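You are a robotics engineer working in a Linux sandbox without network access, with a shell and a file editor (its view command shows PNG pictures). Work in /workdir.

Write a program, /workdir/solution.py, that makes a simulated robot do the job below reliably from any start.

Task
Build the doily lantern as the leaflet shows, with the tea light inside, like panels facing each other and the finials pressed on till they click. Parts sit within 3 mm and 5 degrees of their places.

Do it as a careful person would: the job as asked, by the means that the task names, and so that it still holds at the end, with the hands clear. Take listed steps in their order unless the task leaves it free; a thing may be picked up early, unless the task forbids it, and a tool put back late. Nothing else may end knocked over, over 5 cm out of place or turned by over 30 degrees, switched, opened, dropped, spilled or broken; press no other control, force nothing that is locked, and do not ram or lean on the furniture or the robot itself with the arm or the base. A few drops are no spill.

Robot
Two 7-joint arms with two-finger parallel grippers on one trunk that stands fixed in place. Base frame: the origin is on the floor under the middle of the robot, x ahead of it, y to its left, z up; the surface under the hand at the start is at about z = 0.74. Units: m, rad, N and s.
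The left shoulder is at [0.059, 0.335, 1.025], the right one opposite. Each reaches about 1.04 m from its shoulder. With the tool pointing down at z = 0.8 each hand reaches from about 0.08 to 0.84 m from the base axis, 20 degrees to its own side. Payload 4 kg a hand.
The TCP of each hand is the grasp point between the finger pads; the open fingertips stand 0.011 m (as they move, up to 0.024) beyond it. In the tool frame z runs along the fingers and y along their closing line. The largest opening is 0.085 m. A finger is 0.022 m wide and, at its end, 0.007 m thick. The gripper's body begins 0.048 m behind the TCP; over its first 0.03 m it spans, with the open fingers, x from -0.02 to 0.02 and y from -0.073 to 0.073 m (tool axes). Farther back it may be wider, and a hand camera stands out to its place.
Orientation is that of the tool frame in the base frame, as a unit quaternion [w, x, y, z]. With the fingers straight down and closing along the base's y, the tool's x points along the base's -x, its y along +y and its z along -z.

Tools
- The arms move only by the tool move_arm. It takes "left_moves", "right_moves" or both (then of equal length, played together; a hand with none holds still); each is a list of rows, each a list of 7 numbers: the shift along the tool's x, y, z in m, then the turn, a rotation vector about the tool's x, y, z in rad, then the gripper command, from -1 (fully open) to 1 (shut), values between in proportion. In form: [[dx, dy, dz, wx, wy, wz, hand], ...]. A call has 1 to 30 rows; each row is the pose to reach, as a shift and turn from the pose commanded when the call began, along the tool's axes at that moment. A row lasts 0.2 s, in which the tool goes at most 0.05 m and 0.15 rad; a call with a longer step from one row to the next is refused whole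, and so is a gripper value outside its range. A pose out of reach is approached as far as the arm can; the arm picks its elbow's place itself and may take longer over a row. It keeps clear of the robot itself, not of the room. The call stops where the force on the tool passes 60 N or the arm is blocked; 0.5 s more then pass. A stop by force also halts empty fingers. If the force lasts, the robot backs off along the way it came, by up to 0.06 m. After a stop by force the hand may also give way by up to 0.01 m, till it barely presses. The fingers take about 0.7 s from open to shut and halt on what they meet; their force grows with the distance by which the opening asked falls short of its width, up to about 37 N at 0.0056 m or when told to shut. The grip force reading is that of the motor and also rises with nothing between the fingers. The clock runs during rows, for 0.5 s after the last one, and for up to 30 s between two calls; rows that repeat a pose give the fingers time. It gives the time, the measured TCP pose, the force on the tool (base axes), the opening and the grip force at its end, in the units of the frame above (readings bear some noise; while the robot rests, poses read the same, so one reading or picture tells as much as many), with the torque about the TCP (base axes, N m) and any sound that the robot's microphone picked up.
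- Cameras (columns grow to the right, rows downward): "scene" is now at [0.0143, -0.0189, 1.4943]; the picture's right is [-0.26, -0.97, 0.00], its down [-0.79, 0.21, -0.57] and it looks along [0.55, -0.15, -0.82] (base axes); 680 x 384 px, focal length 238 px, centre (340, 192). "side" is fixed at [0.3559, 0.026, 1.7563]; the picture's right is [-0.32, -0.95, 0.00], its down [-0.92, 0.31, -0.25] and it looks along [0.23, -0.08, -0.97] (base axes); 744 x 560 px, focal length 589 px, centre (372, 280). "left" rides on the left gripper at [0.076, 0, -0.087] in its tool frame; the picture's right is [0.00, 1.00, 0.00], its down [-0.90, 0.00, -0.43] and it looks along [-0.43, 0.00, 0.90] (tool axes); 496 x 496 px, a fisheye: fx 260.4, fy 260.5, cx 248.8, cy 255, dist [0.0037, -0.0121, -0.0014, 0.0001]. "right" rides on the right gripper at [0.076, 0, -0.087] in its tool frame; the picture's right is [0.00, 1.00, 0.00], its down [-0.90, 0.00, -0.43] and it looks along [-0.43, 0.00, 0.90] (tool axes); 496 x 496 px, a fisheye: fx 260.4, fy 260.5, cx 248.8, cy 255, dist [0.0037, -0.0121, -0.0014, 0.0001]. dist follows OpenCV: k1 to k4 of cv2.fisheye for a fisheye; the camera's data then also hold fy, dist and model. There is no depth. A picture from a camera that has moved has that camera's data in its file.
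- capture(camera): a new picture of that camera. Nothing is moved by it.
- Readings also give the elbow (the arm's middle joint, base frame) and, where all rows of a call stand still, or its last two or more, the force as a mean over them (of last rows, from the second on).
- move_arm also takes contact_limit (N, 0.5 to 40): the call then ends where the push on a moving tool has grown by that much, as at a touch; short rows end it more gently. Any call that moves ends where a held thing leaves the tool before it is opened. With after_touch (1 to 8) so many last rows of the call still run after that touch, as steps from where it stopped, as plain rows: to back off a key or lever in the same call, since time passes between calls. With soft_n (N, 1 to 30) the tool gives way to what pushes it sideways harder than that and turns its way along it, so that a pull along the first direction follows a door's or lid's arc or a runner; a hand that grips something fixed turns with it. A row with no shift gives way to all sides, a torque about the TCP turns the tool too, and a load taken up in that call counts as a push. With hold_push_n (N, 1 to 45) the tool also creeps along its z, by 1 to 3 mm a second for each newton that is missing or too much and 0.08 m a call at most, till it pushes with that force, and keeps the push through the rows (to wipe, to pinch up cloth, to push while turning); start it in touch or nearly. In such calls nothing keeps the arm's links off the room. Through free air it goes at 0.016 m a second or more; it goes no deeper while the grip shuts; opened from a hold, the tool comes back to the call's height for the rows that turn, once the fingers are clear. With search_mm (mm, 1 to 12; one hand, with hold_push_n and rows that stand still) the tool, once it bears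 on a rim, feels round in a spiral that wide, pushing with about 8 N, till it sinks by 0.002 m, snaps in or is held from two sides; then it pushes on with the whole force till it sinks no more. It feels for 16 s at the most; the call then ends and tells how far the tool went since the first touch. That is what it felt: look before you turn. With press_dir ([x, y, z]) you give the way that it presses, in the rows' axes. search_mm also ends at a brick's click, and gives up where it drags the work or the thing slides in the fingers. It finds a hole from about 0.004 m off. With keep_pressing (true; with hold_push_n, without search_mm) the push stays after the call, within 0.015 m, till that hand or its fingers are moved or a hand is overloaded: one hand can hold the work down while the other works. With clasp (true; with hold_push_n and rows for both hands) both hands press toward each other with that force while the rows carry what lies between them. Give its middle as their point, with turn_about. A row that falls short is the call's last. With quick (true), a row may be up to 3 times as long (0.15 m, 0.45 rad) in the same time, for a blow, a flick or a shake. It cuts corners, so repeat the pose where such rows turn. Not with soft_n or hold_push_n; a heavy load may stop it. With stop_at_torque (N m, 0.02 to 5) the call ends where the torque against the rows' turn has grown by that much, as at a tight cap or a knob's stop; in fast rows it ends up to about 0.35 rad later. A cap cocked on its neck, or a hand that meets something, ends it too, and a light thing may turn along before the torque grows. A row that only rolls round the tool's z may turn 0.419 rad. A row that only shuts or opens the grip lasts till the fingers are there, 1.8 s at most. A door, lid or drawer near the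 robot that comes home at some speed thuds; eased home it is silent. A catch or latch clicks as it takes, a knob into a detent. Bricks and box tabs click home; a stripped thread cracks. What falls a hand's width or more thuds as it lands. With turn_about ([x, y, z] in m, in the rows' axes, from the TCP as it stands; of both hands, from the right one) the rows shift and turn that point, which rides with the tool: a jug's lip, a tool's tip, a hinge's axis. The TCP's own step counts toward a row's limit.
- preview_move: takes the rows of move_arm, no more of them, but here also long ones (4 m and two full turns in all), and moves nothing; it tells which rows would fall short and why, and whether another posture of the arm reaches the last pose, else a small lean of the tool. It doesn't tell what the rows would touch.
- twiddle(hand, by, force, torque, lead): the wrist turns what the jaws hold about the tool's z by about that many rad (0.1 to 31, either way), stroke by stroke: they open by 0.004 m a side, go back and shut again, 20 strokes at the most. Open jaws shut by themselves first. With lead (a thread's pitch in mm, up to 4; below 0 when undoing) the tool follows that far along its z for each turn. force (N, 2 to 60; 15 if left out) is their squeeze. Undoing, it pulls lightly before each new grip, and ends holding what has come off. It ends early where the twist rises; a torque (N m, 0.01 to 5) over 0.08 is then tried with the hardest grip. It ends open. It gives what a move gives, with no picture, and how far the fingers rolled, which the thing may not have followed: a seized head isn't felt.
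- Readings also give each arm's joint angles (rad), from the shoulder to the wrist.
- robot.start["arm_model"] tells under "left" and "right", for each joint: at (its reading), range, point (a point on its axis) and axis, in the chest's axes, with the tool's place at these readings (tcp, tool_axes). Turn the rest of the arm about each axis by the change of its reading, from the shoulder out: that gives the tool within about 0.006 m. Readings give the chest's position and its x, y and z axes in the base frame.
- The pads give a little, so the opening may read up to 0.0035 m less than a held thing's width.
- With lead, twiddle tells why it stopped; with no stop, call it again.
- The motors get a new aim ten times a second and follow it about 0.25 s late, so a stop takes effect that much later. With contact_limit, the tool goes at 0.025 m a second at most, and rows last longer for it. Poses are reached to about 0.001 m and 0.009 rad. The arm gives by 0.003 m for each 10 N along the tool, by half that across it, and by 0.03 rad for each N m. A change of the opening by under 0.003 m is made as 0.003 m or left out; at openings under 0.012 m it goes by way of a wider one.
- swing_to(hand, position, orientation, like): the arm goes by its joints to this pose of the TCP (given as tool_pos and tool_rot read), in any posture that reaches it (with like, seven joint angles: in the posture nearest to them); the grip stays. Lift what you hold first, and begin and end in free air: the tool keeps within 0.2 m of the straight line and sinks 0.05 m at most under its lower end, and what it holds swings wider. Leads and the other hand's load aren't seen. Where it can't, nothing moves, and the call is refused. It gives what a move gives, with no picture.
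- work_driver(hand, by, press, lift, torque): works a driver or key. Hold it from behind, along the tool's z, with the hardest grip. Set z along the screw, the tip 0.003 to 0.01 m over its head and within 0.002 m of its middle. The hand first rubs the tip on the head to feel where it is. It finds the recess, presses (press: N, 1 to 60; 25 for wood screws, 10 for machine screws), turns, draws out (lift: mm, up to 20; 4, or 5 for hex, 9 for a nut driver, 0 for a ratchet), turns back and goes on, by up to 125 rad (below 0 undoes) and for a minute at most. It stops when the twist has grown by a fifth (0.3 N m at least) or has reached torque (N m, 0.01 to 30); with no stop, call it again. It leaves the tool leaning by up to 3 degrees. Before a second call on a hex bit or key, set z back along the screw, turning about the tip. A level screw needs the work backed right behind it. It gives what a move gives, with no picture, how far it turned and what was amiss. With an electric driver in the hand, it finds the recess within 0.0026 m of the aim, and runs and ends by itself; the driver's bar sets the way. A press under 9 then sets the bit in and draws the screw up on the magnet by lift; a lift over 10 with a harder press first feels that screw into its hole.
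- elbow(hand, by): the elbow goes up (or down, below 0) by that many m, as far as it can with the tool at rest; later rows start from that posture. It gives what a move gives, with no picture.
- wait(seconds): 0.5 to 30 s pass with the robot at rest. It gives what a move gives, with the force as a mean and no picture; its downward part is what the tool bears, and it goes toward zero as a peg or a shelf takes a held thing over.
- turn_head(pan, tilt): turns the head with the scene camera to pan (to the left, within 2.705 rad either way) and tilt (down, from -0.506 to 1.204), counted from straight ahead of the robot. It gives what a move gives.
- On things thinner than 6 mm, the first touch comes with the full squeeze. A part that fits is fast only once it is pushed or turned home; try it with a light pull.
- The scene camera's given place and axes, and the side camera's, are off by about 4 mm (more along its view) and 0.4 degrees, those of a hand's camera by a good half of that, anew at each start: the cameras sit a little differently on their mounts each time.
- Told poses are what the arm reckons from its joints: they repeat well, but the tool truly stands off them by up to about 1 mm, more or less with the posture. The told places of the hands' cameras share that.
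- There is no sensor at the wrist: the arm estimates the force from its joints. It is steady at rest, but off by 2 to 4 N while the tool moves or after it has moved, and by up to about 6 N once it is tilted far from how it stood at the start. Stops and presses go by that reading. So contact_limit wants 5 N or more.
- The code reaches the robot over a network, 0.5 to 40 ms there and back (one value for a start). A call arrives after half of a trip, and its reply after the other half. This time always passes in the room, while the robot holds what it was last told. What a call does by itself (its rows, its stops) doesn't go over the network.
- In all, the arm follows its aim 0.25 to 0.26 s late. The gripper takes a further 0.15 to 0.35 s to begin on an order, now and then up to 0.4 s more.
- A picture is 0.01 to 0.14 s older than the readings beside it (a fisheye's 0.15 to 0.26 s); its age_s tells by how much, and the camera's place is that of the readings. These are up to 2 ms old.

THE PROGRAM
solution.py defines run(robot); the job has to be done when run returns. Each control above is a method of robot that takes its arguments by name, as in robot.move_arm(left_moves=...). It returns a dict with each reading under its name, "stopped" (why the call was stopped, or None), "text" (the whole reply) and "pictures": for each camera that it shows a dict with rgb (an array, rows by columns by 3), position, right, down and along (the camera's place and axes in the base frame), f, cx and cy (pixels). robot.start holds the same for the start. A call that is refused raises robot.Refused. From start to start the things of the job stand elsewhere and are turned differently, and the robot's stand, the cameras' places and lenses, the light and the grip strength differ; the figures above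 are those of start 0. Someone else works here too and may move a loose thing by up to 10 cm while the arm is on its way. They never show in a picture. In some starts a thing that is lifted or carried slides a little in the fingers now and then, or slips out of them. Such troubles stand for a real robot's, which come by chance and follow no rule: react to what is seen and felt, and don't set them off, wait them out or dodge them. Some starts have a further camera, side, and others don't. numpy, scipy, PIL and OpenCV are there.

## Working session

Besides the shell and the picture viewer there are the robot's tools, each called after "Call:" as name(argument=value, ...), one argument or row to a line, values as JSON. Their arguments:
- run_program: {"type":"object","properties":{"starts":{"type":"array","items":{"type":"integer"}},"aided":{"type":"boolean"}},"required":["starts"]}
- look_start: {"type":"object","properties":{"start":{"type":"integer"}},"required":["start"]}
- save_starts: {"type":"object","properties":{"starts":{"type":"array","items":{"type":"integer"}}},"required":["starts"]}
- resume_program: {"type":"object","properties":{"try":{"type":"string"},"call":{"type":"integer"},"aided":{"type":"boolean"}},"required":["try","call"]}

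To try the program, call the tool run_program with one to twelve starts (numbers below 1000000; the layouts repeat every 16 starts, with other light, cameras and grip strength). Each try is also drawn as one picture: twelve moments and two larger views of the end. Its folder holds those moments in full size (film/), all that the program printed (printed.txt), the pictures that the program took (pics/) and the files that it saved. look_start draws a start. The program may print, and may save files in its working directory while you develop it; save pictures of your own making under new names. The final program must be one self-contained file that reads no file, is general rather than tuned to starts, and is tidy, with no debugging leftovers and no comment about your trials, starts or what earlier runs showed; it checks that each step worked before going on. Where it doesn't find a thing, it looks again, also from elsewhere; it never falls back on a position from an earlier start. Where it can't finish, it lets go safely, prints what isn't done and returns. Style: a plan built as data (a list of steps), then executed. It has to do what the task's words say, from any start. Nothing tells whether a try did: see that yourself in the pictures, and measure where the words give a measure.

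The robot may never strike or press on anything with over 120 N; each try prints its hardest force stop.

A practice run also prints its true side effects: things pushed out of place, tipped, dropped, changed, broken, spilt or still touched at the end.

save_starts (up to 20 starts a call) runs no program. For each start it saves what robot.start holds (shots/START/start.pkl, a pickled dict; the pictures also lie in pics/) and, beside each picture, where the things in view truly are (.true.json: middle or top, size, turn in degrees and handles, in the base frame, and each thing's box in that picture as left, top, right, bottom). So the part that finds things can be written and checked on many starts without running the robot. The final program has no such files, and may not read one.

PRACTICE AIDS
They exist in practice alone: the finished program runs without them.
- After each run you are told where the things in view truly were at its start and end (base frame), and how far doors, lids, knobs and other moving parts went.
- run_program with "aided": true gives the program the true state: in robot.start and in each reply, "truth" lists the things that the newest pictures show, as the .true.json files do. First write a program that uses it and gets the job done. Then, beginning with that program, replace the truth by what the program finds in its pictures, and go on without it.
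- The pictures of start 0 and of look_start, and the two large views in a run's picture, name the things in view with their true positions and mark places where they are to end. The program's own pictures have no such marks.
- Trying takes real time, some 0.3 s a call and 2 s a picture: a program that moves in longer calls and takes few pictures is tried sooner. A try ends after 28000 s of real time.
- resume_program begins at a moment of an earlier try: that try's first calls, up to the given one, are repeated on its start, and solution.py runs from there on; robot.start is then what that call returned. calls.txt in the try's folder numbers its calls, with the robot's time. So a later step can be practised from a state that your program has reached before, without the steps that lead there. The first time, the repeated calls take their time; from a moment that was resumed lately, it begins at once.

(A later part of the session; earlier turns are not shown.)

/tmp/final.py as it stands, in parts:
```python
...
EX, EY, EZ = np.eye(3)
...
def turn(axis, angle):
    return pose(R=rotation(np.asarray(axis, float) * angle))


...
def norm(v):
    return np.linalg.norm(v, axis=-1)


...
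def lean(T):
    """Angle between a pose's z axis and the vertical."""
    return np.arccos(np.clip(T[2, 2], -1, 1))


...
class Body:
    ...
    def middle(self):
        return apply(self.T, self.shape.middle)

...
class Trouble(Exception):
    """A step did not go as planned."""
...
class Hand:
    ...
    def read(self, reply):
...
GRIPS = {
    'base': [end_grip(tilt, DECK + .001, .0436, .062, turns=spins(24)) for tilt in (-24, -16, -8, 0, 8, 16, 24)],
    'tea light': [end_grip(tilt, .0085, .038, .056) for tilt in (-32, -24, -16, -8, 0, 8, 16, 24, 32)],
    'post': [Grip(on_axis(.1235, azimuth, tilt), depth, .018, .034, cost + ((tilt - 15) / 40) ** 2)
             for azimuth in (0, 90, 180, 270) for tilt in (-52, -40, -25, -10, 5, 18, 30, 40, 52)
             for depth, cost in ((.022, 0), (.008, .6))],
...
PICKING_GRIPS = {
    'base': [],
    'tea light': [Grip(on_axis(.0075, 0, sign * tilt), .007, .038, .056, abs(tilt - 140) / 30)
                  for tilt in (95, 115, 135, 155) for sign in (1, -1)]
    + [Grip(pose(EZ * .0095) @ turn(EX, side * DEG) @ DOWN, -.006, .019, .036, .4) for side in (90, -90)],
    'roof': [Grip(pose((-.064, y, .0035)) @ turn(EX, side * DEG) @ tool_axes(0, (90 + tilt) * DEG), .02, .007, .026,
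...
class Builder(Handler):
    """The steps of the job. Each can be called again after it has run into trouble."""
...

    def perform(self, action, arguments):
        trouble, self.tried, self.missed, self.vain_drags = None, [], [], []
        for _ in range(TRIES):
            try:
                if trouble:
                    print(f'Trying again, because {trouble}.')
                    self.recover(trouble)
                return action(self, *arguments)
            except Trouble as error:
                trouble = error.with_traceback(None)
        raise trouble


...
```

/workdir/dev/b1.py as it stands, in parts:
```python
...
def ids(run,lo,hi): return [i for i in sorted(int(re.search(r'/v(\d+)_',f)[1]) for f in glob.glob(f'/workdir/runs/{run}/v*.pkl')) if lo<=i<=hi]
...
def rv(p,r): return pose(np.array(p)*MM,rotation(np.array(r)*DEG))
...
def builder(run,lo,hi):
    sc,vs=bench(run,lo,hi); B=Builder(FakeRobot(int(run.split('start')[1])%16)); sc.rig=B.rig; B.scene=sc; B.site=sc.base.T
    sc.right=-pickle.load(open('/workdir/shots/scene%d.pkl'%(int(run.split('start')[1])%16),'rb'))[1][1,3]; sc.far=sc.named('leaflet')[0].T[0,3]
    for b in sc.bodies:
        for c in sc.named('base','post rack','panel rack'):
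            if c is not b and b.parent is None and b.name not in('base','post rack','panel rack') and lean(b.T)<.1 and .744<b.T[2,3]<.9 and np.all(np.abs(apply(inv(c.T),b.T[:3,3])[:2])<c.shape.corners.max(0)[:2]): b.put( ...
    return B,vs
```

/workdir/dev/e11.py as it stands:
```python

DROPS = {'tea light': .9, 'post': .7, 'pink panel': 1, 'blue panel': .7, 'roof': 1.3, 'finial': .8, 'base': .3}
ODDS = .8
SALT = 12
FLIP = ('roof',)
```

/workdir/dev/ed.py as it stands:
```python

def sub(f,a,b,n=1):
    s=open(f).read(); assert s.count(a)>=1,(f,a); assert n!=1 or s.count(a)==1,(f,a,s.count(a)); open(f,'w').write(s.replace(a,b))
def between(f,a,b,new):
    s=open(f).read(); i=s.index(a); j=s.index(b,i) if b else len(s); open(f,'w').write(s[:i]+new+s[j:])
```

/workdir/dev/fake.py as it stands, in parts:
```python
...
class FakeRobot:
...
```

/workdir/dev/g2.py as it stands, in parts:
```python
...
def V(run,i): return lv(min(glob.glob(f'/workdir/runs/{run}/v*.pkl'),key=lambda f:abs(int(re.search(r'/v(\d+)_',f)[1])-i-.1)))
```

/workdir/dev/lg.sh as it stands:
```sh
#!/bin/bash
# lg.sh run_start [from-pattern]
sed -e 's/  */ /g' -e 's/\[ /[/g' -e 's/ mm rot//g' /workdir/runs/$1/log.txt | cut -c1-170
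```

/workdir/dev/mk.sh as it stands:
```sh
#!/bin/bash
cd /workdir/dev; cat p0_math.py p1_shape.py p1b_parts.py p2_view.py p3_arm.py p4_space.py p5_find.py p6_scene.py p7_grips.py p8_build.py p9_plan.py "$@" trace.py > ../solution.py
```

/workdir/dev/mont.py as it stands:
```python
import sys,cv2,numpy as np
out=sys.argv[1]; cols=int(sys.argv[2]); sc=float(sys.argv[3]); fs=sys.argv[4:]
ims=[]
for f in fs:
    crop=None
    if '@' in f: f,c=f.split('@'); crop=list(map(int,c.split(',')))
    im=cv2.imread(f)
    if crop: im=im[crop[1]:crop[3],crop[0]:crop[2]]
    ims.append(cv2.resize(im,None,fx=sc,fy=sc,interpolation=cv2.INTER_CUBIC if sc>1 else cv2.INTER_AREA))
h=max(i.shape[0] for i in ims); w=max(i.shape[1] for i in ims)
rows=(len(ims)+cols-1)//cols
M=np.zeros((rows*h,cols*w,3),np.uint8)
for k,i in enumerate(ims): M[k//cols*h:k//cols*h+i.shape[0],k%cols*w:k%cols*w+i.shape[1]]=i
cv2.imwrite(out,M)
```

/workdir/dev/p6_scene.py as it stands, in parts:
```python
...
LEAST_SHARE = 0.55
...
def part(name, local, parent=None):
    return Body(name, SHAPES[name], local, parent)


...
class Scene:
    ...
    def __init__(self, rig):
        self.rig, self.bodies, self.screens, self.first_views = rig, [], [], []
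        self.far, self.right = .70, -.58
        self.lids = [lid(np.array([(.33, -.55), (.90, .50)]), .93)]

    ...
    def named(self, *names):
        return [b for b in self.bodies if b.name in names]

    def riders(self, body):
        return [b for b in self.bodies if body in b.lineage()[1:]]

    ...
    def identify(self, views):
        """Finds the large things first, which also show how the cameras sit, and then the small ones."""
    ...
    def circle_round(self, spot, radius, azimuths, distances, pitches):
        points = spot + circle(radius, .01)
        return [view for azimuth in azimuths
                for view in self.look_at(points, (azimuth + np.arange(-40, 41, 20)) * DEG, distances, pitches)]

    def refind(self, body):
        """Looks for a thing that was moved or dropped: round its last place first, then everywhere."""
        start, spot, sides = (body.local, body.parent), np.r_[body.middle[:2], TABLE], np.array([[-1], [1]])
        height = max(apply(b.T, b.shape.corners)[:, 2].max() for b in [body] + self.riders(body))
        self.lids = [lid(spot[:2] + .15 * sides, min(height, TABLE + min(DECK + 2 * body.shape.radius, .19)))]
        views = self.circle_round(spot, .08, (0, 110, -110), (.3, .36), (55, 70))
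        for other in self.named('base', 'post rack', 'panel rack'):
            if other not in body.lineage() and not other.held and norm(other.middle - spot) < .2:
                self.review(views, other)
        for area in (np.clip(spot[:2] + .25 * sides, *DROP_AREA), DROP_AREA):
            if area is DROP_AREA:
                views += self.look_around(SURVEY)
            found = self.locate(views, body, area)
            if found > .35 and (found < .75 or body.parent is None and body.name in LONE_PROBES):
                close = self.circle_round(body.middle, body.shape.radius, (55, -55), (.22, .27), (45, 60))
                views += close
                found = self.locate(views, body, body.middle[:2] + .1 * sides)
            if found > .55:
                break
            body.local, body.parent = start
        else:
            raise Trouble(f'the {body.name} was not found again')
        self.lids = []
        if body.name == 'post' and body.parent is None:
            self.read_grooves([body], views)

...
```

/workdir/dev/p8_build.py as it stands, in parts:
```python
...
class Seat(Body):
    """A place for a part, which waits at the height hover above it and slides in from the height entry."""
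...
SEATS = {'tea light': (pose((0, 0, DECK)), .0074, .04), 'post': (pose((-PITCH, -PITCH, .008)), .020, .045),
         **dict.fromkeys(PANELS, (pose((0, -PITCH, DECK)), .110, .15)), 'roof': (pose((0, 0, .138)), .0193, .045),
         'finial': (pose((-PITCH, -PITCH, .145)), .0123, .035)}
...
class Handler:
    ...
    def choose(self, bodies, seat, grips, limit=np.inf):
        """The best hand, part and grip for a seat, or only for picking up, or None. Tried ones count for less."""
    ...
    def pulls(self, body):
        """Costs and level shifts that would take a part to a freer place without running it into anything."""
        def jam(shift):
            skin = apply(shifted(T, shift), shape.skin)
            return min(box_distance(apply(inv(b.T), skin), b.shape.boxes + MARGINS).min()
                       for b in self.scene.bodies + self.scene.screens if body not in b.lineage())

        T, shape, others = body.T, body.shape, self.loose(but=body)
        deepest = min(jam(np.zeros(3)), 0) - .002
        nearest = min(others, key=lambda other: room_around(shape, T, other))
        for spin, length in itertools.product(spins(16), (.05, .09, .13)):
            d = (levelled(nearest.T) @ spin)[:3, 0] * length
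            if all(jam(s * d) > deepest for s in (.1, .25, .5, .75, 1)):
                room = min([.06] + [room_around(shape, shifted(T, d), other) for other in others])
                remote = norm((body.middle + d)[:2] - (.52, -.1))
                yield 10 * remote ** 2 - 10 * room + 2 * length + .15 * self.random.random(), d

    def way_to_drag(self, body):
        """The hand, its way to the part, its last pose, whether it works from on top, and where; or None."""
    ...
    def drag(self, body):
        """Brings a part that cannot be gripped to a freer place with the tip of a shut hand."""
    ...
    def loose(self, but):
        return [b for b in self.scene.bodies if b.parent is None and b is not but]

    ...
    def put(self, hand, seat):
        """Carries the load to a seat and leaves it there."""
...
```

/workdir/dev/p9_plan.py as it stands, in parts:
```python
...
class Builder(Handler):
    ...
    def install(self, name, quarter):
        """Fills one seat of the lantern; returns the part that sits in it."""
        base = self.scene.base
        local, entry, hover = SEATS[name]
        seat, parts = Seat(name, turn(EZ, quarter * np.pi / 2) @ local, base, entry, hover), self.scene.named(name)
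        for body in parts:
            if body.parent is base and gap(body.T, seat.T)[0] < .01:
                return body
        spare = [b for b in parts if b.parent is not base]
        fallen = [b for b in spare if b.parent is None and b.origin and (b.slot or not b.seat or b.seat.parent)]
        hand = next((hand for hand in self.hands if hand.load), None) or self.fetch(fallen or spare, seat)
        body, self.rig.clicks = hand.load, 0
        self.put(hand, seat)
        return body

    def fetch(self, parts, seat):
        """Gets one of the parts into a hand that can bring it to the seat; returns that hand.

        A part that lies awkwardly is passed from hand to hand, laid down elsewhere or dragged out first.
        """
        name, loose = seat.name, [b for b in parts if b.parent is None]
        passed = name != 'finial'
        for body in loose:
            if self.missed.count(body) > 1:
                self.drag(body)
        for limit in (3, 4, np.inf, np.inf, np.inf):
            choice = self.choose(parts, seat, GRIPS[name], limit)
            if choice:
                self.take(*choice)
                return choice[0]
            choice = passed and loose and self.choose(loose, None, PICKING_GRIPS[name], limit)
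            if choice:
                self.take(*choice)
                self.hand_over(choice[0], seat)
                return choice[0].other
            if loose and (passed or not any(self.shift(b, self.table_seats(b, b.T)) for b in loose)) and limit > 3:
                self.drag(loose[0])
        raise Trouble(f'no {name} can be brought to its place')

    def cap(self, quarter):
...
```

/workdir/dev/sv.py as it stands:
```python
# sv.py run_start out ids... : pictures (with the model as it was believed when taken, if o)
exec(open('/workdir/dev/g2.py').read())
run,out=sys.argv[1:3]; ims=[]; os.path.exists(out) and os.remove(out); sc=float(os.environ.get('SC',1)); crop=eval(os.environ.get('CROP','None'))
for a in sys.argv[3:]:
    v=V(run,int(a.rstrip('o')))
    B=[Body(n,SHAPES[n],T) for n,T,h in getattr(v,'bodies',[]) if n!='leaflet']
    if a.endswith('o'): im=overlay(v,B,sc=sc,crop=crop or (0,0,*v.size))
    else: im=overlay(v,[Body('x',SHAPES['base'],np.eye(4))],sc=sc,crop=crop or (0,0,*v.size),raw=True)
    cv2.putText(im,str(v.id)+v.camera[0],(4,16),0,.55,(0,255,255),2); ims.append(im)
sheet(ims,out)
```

```bash
cd /workdir/dev; export OMP_NUM_THREADS=1; python - <<'E'
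exec(open('ed.py').read())
sub('p9_plan.py',"""    def perform(self, action, arguments):
""","""    def perform(self, action, arguments):
        \"\"\"Does one step of the plan, and tries it again after whatever goes wrong.\"\"\"
""")
sub('p6_scene.py',"""        self.far, self.right = .70, -.58
""","""        self.far, self.right, self.vain_searches = .70, -.58, 0
""")
sub('p6_scene.py','''        """Looks for a thing that was moved or dropped: round its last place first, then everywhere."""''','''        """Looks for a thing that was moved or dropped: round its last place first, then everywhere.

        After a search in vain it looks from other sides, and is content to see less of the thing.
        """''')
sub('p6_scene.py',"""        views = self.circle_round(spot, .08, (0, 110, -110), (.3, .36), (55, 70))
""","""        views = self.circle_round(spot, .08, np.array([0, 110, -110]) + 47 * self.vain_searches, (.3, .36), (55, 70))
""")
sub('p6_scene.py',"            if found > .55:\n","            if found > LEAST_SHARE - .03 * min(self.vain_searches, 4):\n")
sub('p6_scene.py',"""        else:
            raise Trouble(f'the {body.name} was not found again')
        self.lids = []
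""","""        else:
            self.vain_searches += 1
            raise Trouble(f'the {body.name} was not found again')
        self.lids, self.vain_searches = [], 0
""")
E
python final.py /tmp/final.py; cat t4.py | cut -c1-200 | head -24
```

```text
2414 lines
no docstring: []
exec(open('t3.py').read().split("if __name__")[0])
class FR:
    def __init__(s,V):
        s.hands={}
        for v in V: h=s.hands.setdefault(v.camera,FH(v.camera)); h.mount=v.mount
R={};G=[]
for s in map(int,sys.argv[1:]):
    B=true_bodies(s); V=survey_views(s); t=time.time(); sc=Scene(FR(V)); DBG.clear()
    sc.identify(V); out='%2d leaf %s wall %.2f'%(s,sc.named('leaflet')[0].T[:2,3].round(3),-sc.walls[1,3])
    for b in sc.bodies:
        if b.name=='leaflet': continue
        tb=min((x for x in B if x.name==b.name),key=lambda x:norm(x.middle-b.middle)); e=(b.middle-tb.middle)*1000
        R.setdefault(b.name,[]).append(np.r_[e,norm(b.T[:3,2]-tb.T[:3,2])/DEG])
        if norm(e)>3: out+=' %s %s'%(b.name,e.round(1))
        if b.name=='finial': out+=' f%d'%round(wrap(heading(b.T[:,2])-heading(tb.T[:,2]))/DEG)
        if b.name=='post':
            DBG.clear(); k,c=groove_turn(V,b,sc.bodies); ok=abs(wrap(heading(b.T[:,0])+k*np.pi/2-heading(tb.T[:,0])))<.5; out+=' p%s%.1f'%('+' if ok else 'X',c)
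            for _,k,w,c,r in DBG: G.append((round(wrap(heading(b.T[:,0])+k*np.pi/2-heading(tb.T[:,0]))/DEG/90)%4<2,w,c,r))
    print(out,'%.1fs'%(time.time()-t))
for n,e in R.items(): e=np.array(e); print(n,'mean',e.mean(0).round(2),'std',e.std(0).round(2),'max',abs(e).max(0).round(1))
G=np.array(G)
for lo,hi in((3,5),(5,7),(7,9),(9,30)):
    m=(G[:,1]>lo)&(G[:,1]<hi); print(lo,hi,[np.percentile(G[m&(G[:,0]==g),2],[0,10,50,90,100]).round(2) for g in(0,1) if (m&(G[:,0]==g)).any()])
```

```bash
cd /workdir/dev; export OMP_NUM_THREADS=1; cat > t12.py <<'E'
# survey regression: identify() on the first 8 views of real runs, against the model that the run itself arrived at
exec(open('/workdir/dev/b1.py').read())
import io,contextlib
for run in sys.argv[1:]:
    idl=ids(run,0,60); vs=[V(run,i) for i in idl[:8]]; then=[part(n,T) for n,T,h in V(run,idl[8]).bodies]
    B=Builder(FakeRobot(int(run.split('start')[1])%16)); sc=B.scene
    for h in sc.rig.hands.values():
        for v in vs:
            if v.camera==h.name: v.mount=h.mount
    with contextlib.redirect_stdout(io.StringIO()): sc.identify(vs)
    print(run,len(sc.bodies),len(then),'worst mm',round(1000*max(min(norm(b.middle-o.middle) for o in then if o.name==b.name) for b in sc.bodies),1))
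E
(python t12.py 026_start3{6,7,8,9} 026_start4{0,1} 024_start3{2,3} 2>&1 | tail -9) & (python t12.py 029_start4{2,3,4,5,6,7} 024_start3{4,5} 2>&1 | tail -9); wait
```

```text
026_start36 18 18 worst mm 0.0
026_start37 18 18 worst mm 0.1
026_start38 18 18 worst mm 0.2
026_start39 18 18 worst mm 0.0
026_start40 18 18 worst mm 0.0
026_start41 18 18 worst mm 0.0
024_start32 18 18 worst mm 0.2
024_start33 18 18 worst mm 0.0
029_start42 18 18 worst mm 0.0
029_start43 18 18 worst mm 0.0
029_start44 18 18 worst mm 0.0
029_start45 18 18 worst mm 0.0
029_start46 18 18 worst mm 0.0
029_start47 18 18 worst mm 0.0
024_start34 18 18 worst mm 0.1
024_start35 18 18 worst mm 0.0
```

```bash
cd /workdir/dev; mkdir -p bak8; cp p*.py bak8/; ./mk.sh e11.py drop.py
```

```text
(no output)
```

Call:
run_program(
  starts=[8,4,14,0],
)

```text
start 8: the program ran to its end; ended at 916 s after 401 calls; force stops 0; side effects: none; picture: runs/032_start8/film.png
truly, at the start (base frame, m): lantern base middle [0.591, -0.032, 0.757], turned -87.0 degrees; lantern post middle [0.736, 0.203, 0.819], turned 106.0 degrees; lantern post middle [0.75, 0.157, 0.819], turned 106.0 degrees; lantern post middle [0.763, 0.111, 0.819], turned 16.0 degrees; lantern post middle [0.776, 0.065, 0.819], turned -74.0 degrees; tea light middle [0.735, -0.034, 0.758], turned 8.0 degrees; doily panel middle [0.569, 0.248, 0.799], turned 11.0 degrees; doily panel middle [0.584, 0.173, 0.799], turned 11.0 degrees; doily panel middle [0.577, 0.21, 0.799], turned 11.0 degrees; doily panel middle [0.592, 0.136, 0.799], turned 11.0 degrees; lantern roof middle [0.648, -0.334, 0.764], turned -2.0 degrees; brass finial middle [0.412, -0.037, 0.748], turned 86.0 degrees; brass finial middle [0.479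, -0.203, 0.748], turned -65.0 degrees; brass finial middle [0.467, -0.06, 0.748], turned 134.0 degrees; brass finial middle [0.686, -0.113, 0.748], turned -111.0 degrees; panel rack middle [0.58, 0.195, 0.749], turned -79.0 degrees
truly, at the end (base frame, m): lantern base middle [0.591, -0.031, 0.757], turned -87.0 degrees; lantern post middle [0.639, -0.075, 0.822], turned 93.0 degrees; lantern post middle [0.635, 0.016, 0.822], turned -178.0 degrees; lantern post middle [0.548, -0.08, 0.822], turned 3.0 degrees; lantern post middle [0.543, 0.012, 0.822], turned -87.0 degrees; tea light middle [0.591, -0.031, 0.786], turned 97.0 degrees; doily panel middle [0.671, 0.063, 0.757], turned 66.0 degrees; doily panel middle [0.585, 0.173, 0.799], turned 12.0 degrees; doily panel middle [0.577, 0.21, 0.799], turned 12.0 degrees; doily panel middle [0.593, 0.136, 0.799], turned 12.0 degrees; lantern roof middle [0.648, -0.334, 0.764], turned -2.0 degrees; brass finial middle [0.412, -0.037, 0.748], turned 86.0 degrees; brass finial middle [0.479, -0.203, 0.748], turned -65.0 degrees; brass finial middle [0.467, -0.06, 0.748], turned 134.0 degrees; brass finial middle [0.501, -0.28, 0.748], turned -118.0 degrees; letter l block middle [0.51, 0.405, 0.756], turned -97.0 degrees
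Trying again, because the finial slipped out of the fingers.
Trying again, because the tea light slipped out of the fingers.
Trying again, because the post slipped out of the fingers.
Trying again, because the pink panel slipped out of the fingers.
Trying again, because the pink panel was missed by the grip.
Trying again, because no pink panel can be brought to its place.
Trying again, because no pink panel can be brought to its place.
Trying again, because no pink panel can be brought to its place.
Trying again, because no pink panel can be brought to its place.
Trying again, because no pink panel can be brought to its place.
Trying again, because no pink panel can be brought to its place.
Trying again, because no pink panel can be brought to its place.
Trying again, because no pink panel can be brought to its place.
Trying again, because no pink panel can be brought to its place.
FAILED slide in a pink panel: no pink panel can be brought to its place

start 4: the program ran to its end; ended at 1820 s after 845 calls; force stops 0; side effects: none; picture: runs/032_start4/film.png
truly, at the start (base frame, m): lantern base middle [0.61, -0.069, 0.757], turned 58.0 degrees; lantern post middle [0.695, 0.273, 0.819], turned 94.0 degrees; lantern post middle [0.698, 0.225, 0.819], turned 94.0 degrees; lantern post middle [0.701, 0.177, 0.819], turned 4.0 degrees; lantern post middle [0.704, 0.129, 0.819], turned -86.0 degrees; tea light middle [0.367, 0.037, 0.758], turned -81.0 degrees; doily panel middle [0.481, 0.237, 0.799], turned 7.0 degrees; doily panel middle [0.49, 0.161, 0.799], turned 7.0 degrees; doily panel middle [0.485, 0.199, 0.799], turned 7.0 degrees; doily panel middle [0.495, 0.124, 0.799], turned 7.0 degrees; lantern roof middle [0.498,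 -0.325, 0.764], turned -5.0 degrees; brass finial middle [0.656, -0.201, 0.748], turned -171.0 degrees; brass finial middle [0.59, -0.202, 0.748], turned -83.0 degrees; brass finial middle [0.7, -0.232, 0.748], turned 141.0 degrees; brass finial middle [0.398, -0.074, 0.748], turned 127.0 degrees; panel rack middle [0.487, 0.183, 0.749], turned -83.0 degrees
truly, at the end (base frame, m): lantern base middle [0.576, -0.03, 0.757], turned 90.0 degrees; lantern post middle [0.622, -0.075, 0.822], turned 90.0 degrees; lantern post middle [0.622, 0.017, 0.822], turned -180.0 degrees; lantern post middle [0.53, -0.076, 0.822], turned 0.0 degrees; lantern post middle [0.53, 0.016, 0.822], turned -90.0 degrees; tea light middle [0.576, -0.03, 0.786], turned 107.0 degrees; doily panel middle [0.622, -0.029, 0.822], turned 90.0 degrees; doily panel middle [0.576, 0.016, 0.822], turned -180.0 degrees; doily panel middle [0.53, -0.03, 0.822], turned 90.0 degrees; doily panel middle [0.577, -0.076, 0.822], turned 0.0 degrees; lantern roof middle [0.577, -0.03, 0.902], turned 0.0 degrees; brass finial middle [0.53, 0.016, 0.897], turned -164.0 degrees; brass finial middle [0.53, -0.076, 0.897], turned 75.0 degrees; brass finial middle [0.622, -0.075, 0.897], turned -84.0 degrees; brass finial middle [0.622, 0.017, 0.897], turned 91.0 degrees; letter l block middle [0.51, 0.405, 0.756], turned -97.0 degrees
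Trying again, because the post slipped out of the fingers.
Trying again, because the pink panel slipped out of the fingers.
Trying again, because the pink panel was missed by the grip.
Trying again, because the blue panel slipped out of the fingers.
Trying again, because the roof slipped out of the fingers.
Trying again, because the roof slipped out of the fingers.
Trying again, because the finial is not where it was.
Trying again, because the finial is not where it was.

start 14: the program ran to its end; ended at 3212 s after 1285 calls; force stops 0; side effects: none; picture: runs/032_start14/film.png
truly, at the start (base frame, m): lantern base middle [0.516, -0.161, 0.757], turned -31.0 degrees; lantern post middle [0.685, 0.155, 0.819], turned 110.0 degrees; lantern post middle [0.702, 0.11, 0.819], turned 110.0 degrees; lantern post middle [0.718, 0.065, 0.819], turned 20.0 degrees; lantern post middle [0.734, 0.02, 0.819], turned -70.0 degrees; tea light middle [0.694, -0.064, 0.758], turned -171.0 degrees; doily panel middle [0.528, 0.112, 0.799], turned 17.0 degrees; doily panel middle [0.55, 0.039, 0.799], turned 17.0 degrees; doily panel middle [0.539, 0.076, 0.799], turned 17.0 degrees; doily panel middle [0.561, 0.003, 0.799], turned 17.0 degrees; lantern roof middle [0.681, -0.396, 0.764], turned 178.0 degrees; brass finial middle [0.547, -0.518, 0.748], turned 78.0 degrees; brass finial middle [0.639, -0.153, 0.748], turned -63.0 degrees; brass finial middle [0.658, -0.22, 0.748], turned -18.0 degrees; brass finial middle [0.575, -0.389, 0.748], turned -128.0 degrees; panel rack middle [0.544, 0.06, 0.749], turned -73.0 degrees
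truly, at the end (base frame, m): lantern base middle [0.455, -0.164, 0.757], turned 1.0 degrees; lantern post middle [0.502, -0.209, 0.822], turned 91.0 degrees; lantern post middle [0.5, -0.117, 0.822], turned -179.0 degrees; lantern post middle [0.41, -0.21, 0.822], turned 1.0 degrees; lantern post middle [0.408, -0.118, 0.822], turned -89.0 degrees; tea light middle [0.869, -0.089, 0.759], turned 1.0 degrees; doily panel middle [0.409, -0.164, 0.823], turned -89.0 degrees; doily panel middle [0.455, -0.118, 0.823], turned 1.0 degrees; doily panel middle [0.501, -0.163, 0.823], turned -89.0 degrees; doily panel middle [0.456, -0.21, 0.823], turned 1.0 degrees; lantern roof middle [0.455, -0.164, 0.902], turned 91.0 degrees; brass finial middle [0.502, -0.21, 0.897], turned -92.0 degrees; brass finial middle [0.5, -0.117, 0.897], turned 29.0 degrees; brass finial middle [0.41, -0.21, 0.897], turned -88.0 degrees; brass finial middle [0.408, -0.118, 0.897], turned -179.0 degrees; letter a block middle [0.56, 0.365, 0.756], turned 2.0 degrees
Trying again, because the base slipped out of the fingers.
Trying again, because the tea light slipped out of the fingers.
Trying again, because the tea light was not found again.
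Trying again, because the tea light was not found again.
Trying again, because the tea light was not found again.
Trying again, because the tea light was not found again.
Trying again, because the tea light was not found again.
Trying again, because the tea light was not found again.
Trying again, because the tea light was not found again.
Trying again, because the tea light was not found again.
Trying again, because the tea light was not found again.
Trying again, because the tea light was not found again.
FAILED put the tea light in the ring: the tea light was not found again
Trying again, because the post slipped out of the fingers.
Trying again, because the pink panel slipped out of the fingers.
Trying again, because the blue panel slipped out of the fingers.
Trying again, because the roof slipped out of the fingers.
Trying again, because the finial slipped out of the fingers.
Trying again, because the finial is not where it was.
Trying again, because the finial is not where it was.
Trying again, because the finial is not where it was.
Trying again, because the finial is not where it was.
Trying again, because the finial lies another way round.

start 0: the program ran to its end; ended at 698 s after 285 calls; force stops 0; side effects: none; picture: runs/032_start0/film.png
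truly, at the start (base frame, m): lantern base middle [0.626, -0.103, 0.757], turned 41.0 degrees; lantern post middle [0.692, 0.212, 0.819], turned 79.0 degrees; lantern post middle [0.682, 0.165, 0.819], turned 79.0 degrees; lantern post middle [0.673, 0.117, 0.819], turned -11.0 degrees; lantern post middle [0.663, 0.07, 0.819], turned -101.0 degrees; tea light middle [0.368, -0.041, 0.758], turned 164.0 degrees; doily panel middle [0.564, 0.157, 0.799], turned -7.0 degrees; doily panel middle [0.555, 0.082, 0.799], turned -7.0 degrees; doily panel middle [0.56, 0.119, 0.799], turned -7.0 degrees; doily panel middle [0.55, 0.044, 0.799], turned -7.0 degrees; lantern roof middle [0.591, -0.419, 0.764], turned -133.0 degrees; brass finial middle [0.64, -0.275, 0.748], turned -36.0 degrees; brass finial middle [0.48, -0.257, 0.748], turned 160.0 degrees; brass finial middle [0.472, -0.056, 0.748], turned -75.0 degrees; brass finial middle [0.724, -0.247, 0.748], turned 25.0 degrees; panel rack middle [0.558, 0.103, 0.749], turned -97.0 degrees
truly, at the end (base frame, m): lantern base middle [0.499, -0.12, 0.757], turned 0.0 degrees; lantern post middle [0.664, 0.143, 0.769], turned -97.0 degrees; lantern post middle [0.674, 0.166, 0.82], turned 79.0 degrees; lantern post middle [0.673, 0.117, 0.819], turned -11.0 degrees; lantern post middle [0.546, -0.166, 0.822], turned 90.0 degrees; tea light middle [0.499, -0.12, 0.786], turned 30.0 degrees; doily panel middle [0.564, 0.157, 0.799], turned -7.0 degrees; doily panel middle [0.555, 0.082, 0.799], turned -7.0 degrees; doily panel middle [0.56, 0.119, 0.799], turned -7.0 degrees; doily panel middle [0.55, 0.044, 0.799], turned -7.0 degrees; lantern roof middle [0.591, -0.419, 0.764], turned -133.0 degrees; brass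 finial middle [0.64, -0.275, 0.748], turned -36.0 degrees; brass finial middle [0.46, -0.363, 0.748], turned -110.0 degrees; brass finial middle [0.38, -0.34, 0.748], turned 145.0 degrees; brass finial middle [0.724, -0.247, 0.748], turned 25.0 degrees; letter l block middle [0.51, 0.355, 0.756], turned -97.0 degrees
Trying again, because the finial is not where it was.
Trying again, because the finial slipped out of the fingers.
Trying again, because the tea light slipped out of the fingers.
Trying again, because the post slipped out of the fingers.
Trying again, because no post can be brought to its place.
Trying again, because no post can be brought to its place.
Trying again, because no post can be brought to its place.
Trying again, because no post can be brought to its place.
Trying again, because no post can be brought to its place.
Trying again, because no post can be brought to its place.
Trying again, because no post can be brought to its place.
Trying again, because no post can be brought to its place.
Trying again, because no post can be brought to its place.
Trying again, because no post can be brought to its place.
FAILED stand a post in its socket: no post can be brought to its place
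```

```bash
cd /workdir/dev; python final.py /workdir/solution.py; grep -c INJECT ../solution.py
```

```text
2414 lines
no docstring: []
0
```

```bash
cd /workdir/dev; export OMP_NUM_THREADS=1; L(){ ls ../runs/$1/*.pkl | sed 's/.*\/v//;s/_.*//' | awk '{print $1+0}' | sort -n | tail -$2 | head -$3 | tr '\n' ' '; }; SC=.7 python sv.py 032_start8 /tmp/a.png $(L 032_start8 4 4); SC=.7 python sv.py 032_start0 /tmp/b.png $(L 032_start0 6 4); python mont.py /tmp/c.png 1 1 /tmp/a.png /tmp/b.png; echo $(L 032_start8 6 6) / $(L 032_start0 8 8); ./lg.sh 032_start8 | grep -v " match " | sed -n '/INJECT drop pink/,$p' | grep -v -e review -e settle -e "choose pink panel None" | cut -c1-130 | head -14
```

```text
358 379 383 387 390 394 / 244 250 256 265 269 273 276 279
[334 64s] INJECT drop pink panel [0.658 0.054 1.098]
[335 64s] TROUBLE the pink panel slipped out of the fingers
[348 69s] refound pink panel [0.669 0.061 0.758] [620.46 85.47 757.73] [67.14 62.45 31.94] 0.84
[355 73s] refound pink panel [0.669 0.061 0.758] [717.7 36.53 757.63] [34.22 -92.59 -71.98] 0.90
[355 75s] choose pink panel ('left', 43) 7.45
[358 75s] confirm pink panel 0.92 0.92 [-0.07 0.05 0.01] [0.02 0.13 -0. ]
[369 75s] table [-0.36 0.39 2.11] [0.32 -0.06 0.01] [0.5 0.1 2.6]
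[373 75s] TROUBLE the pink panel was missed by the grip
[387 81s] refound pink panel [0.67 0.062 0.757] [720.32 40.36 758.28] [-91.42 -37.05 68.03] 0.81
[394 87s] refound pink panel [0.671 0.062 0.758] [720.49 39.87 757.8 ] [36.45 -91.12 -70.51] 0.88
[394 90s] TROUBLE no pink panel can be brought to its place
[395 93s] TROUBLE no pink panel can be brought to its place
[396 97s] TROUBLE no pink panel can be brought to its place
[396 100s] TROUBLE no pink panel can be brought to its place
```

View /tmp/c.png

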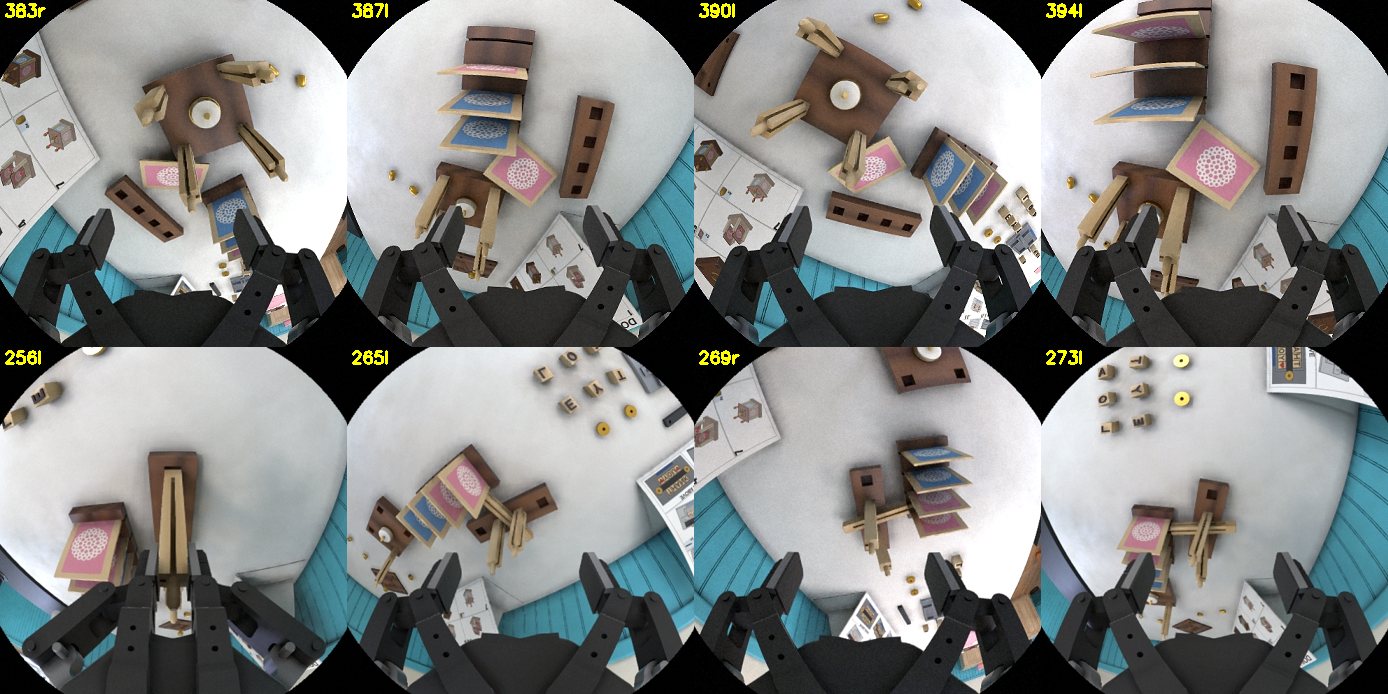

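```bash
cd /workdir/dev; export OMP_NUM_THREADS=1; python - <<'E'
exec(open('ed.py').read())
sub('p9_plan.py',"""        hand = next((hand for hand in self.hands if hand.load), None) or self.fetch(fallen or spare, seat)
""","""        hand = next((hand for hand in self.hands if hand.load), None)
        hand = hand or fallen and self.fetch(fallen, seat) or self.fetch(spare, seat)
        if not hand:
            raise Trouble(f'no {name} can be brought to its place')
""")
sub('p9_plan.py',"""                self.drag(loose[0])
        raise Trouble(f'no {name} can be brought to its place')
""","""                self.drag(loose[0])
""")
sub('p9_plan.py',"that can bring it to the seat; returns that hand.","that can bring it to the seat; returns that hand, or None.")
E
cat > /tmp/t.py <<'E'
exec(open('/workdir/dev/b1.py').read())
B,vs=builder('032_start8',394,394); sc=B.scene
body=[b for b in sc.named('pink panel') if b.parent is None][0]; body.put(rv([720.49,39.87,757.8],[36.45,-91.12,-70.51]))
P=list(B.pulls(body)); print(len(P),[(round(c,2),d[:2].round(3).tolist()) for c,d in P])
t=time.time(); p=B.way_to_drag(body); print(p and (p[0].name,round(p[1].cost,2),(p[2]-p[1].T)[:3,3].round(3),p[3],p[4].round(3)),round(time.time()-t,1))
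B,vs=builder('032_start0',279,279); sc=B.scene
for b in sc.named('post'): print(b.parent and b.parent.name,b.middle.round(3))
local,entry,hover=SEATS['post']; seat=Seat('post',turn(EZ,np.pi)@local,sc.base,entry,hover)
rack=sc.named('post rack')[0]; st=[b for b in sc.riders(rack) if lean(b.T)<.2]
B.choose(st,seat,GRIPS['post'],3)
sc.bodies=[b for b in sc.bodies if b not in st]; B.choose([b for b in sc.named('post') if lean(b.T)>1],None,PICKING_GRIPS['post'],3)
E
python /tmp/t.py 2>&1 | tail -12; sed -i 's/itertools.product(spins(16), (.05, .09, .13))/itertools.product(spins(16), (.025, .05, .09, .13))/' p8_build.py; python /tmp/t.py 2>&1 | head -2
```

```text
0 []
None 0.2
base [ 0.546 -0.166  0.822]
post rack [0.673 0.118 0.82 ]
post rack [0.683 0.165 0.82 ]
None [0.664 0.143 0.769]
choose post ('left', 46) 0.18
choose post ('left', 4) 0.37
0 []
None 0.3
```

```bash
cd /workdir/dev; export OMP_NUM_THREADS=1; sed -i 's/itertools.product(spins(16), (.025, .05, .09, .13))/itertools.product(spins(16), (.05, .09, .13))/' p8_build.py; diff bak8/p8_build.py p8_build.py; python final.py /workdir/solution.py; mkdir -p bak9; cp p*.py bak9/; cp ../solution.py bak9/final_solution.py; grep -c -E "INJECT|log\(f|DROPS" ../solution.py; python -c "import ast;ast.parse(open('/workdir/solution.py').read())"
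```

```text
2416 lines
no docstring: []
0
```

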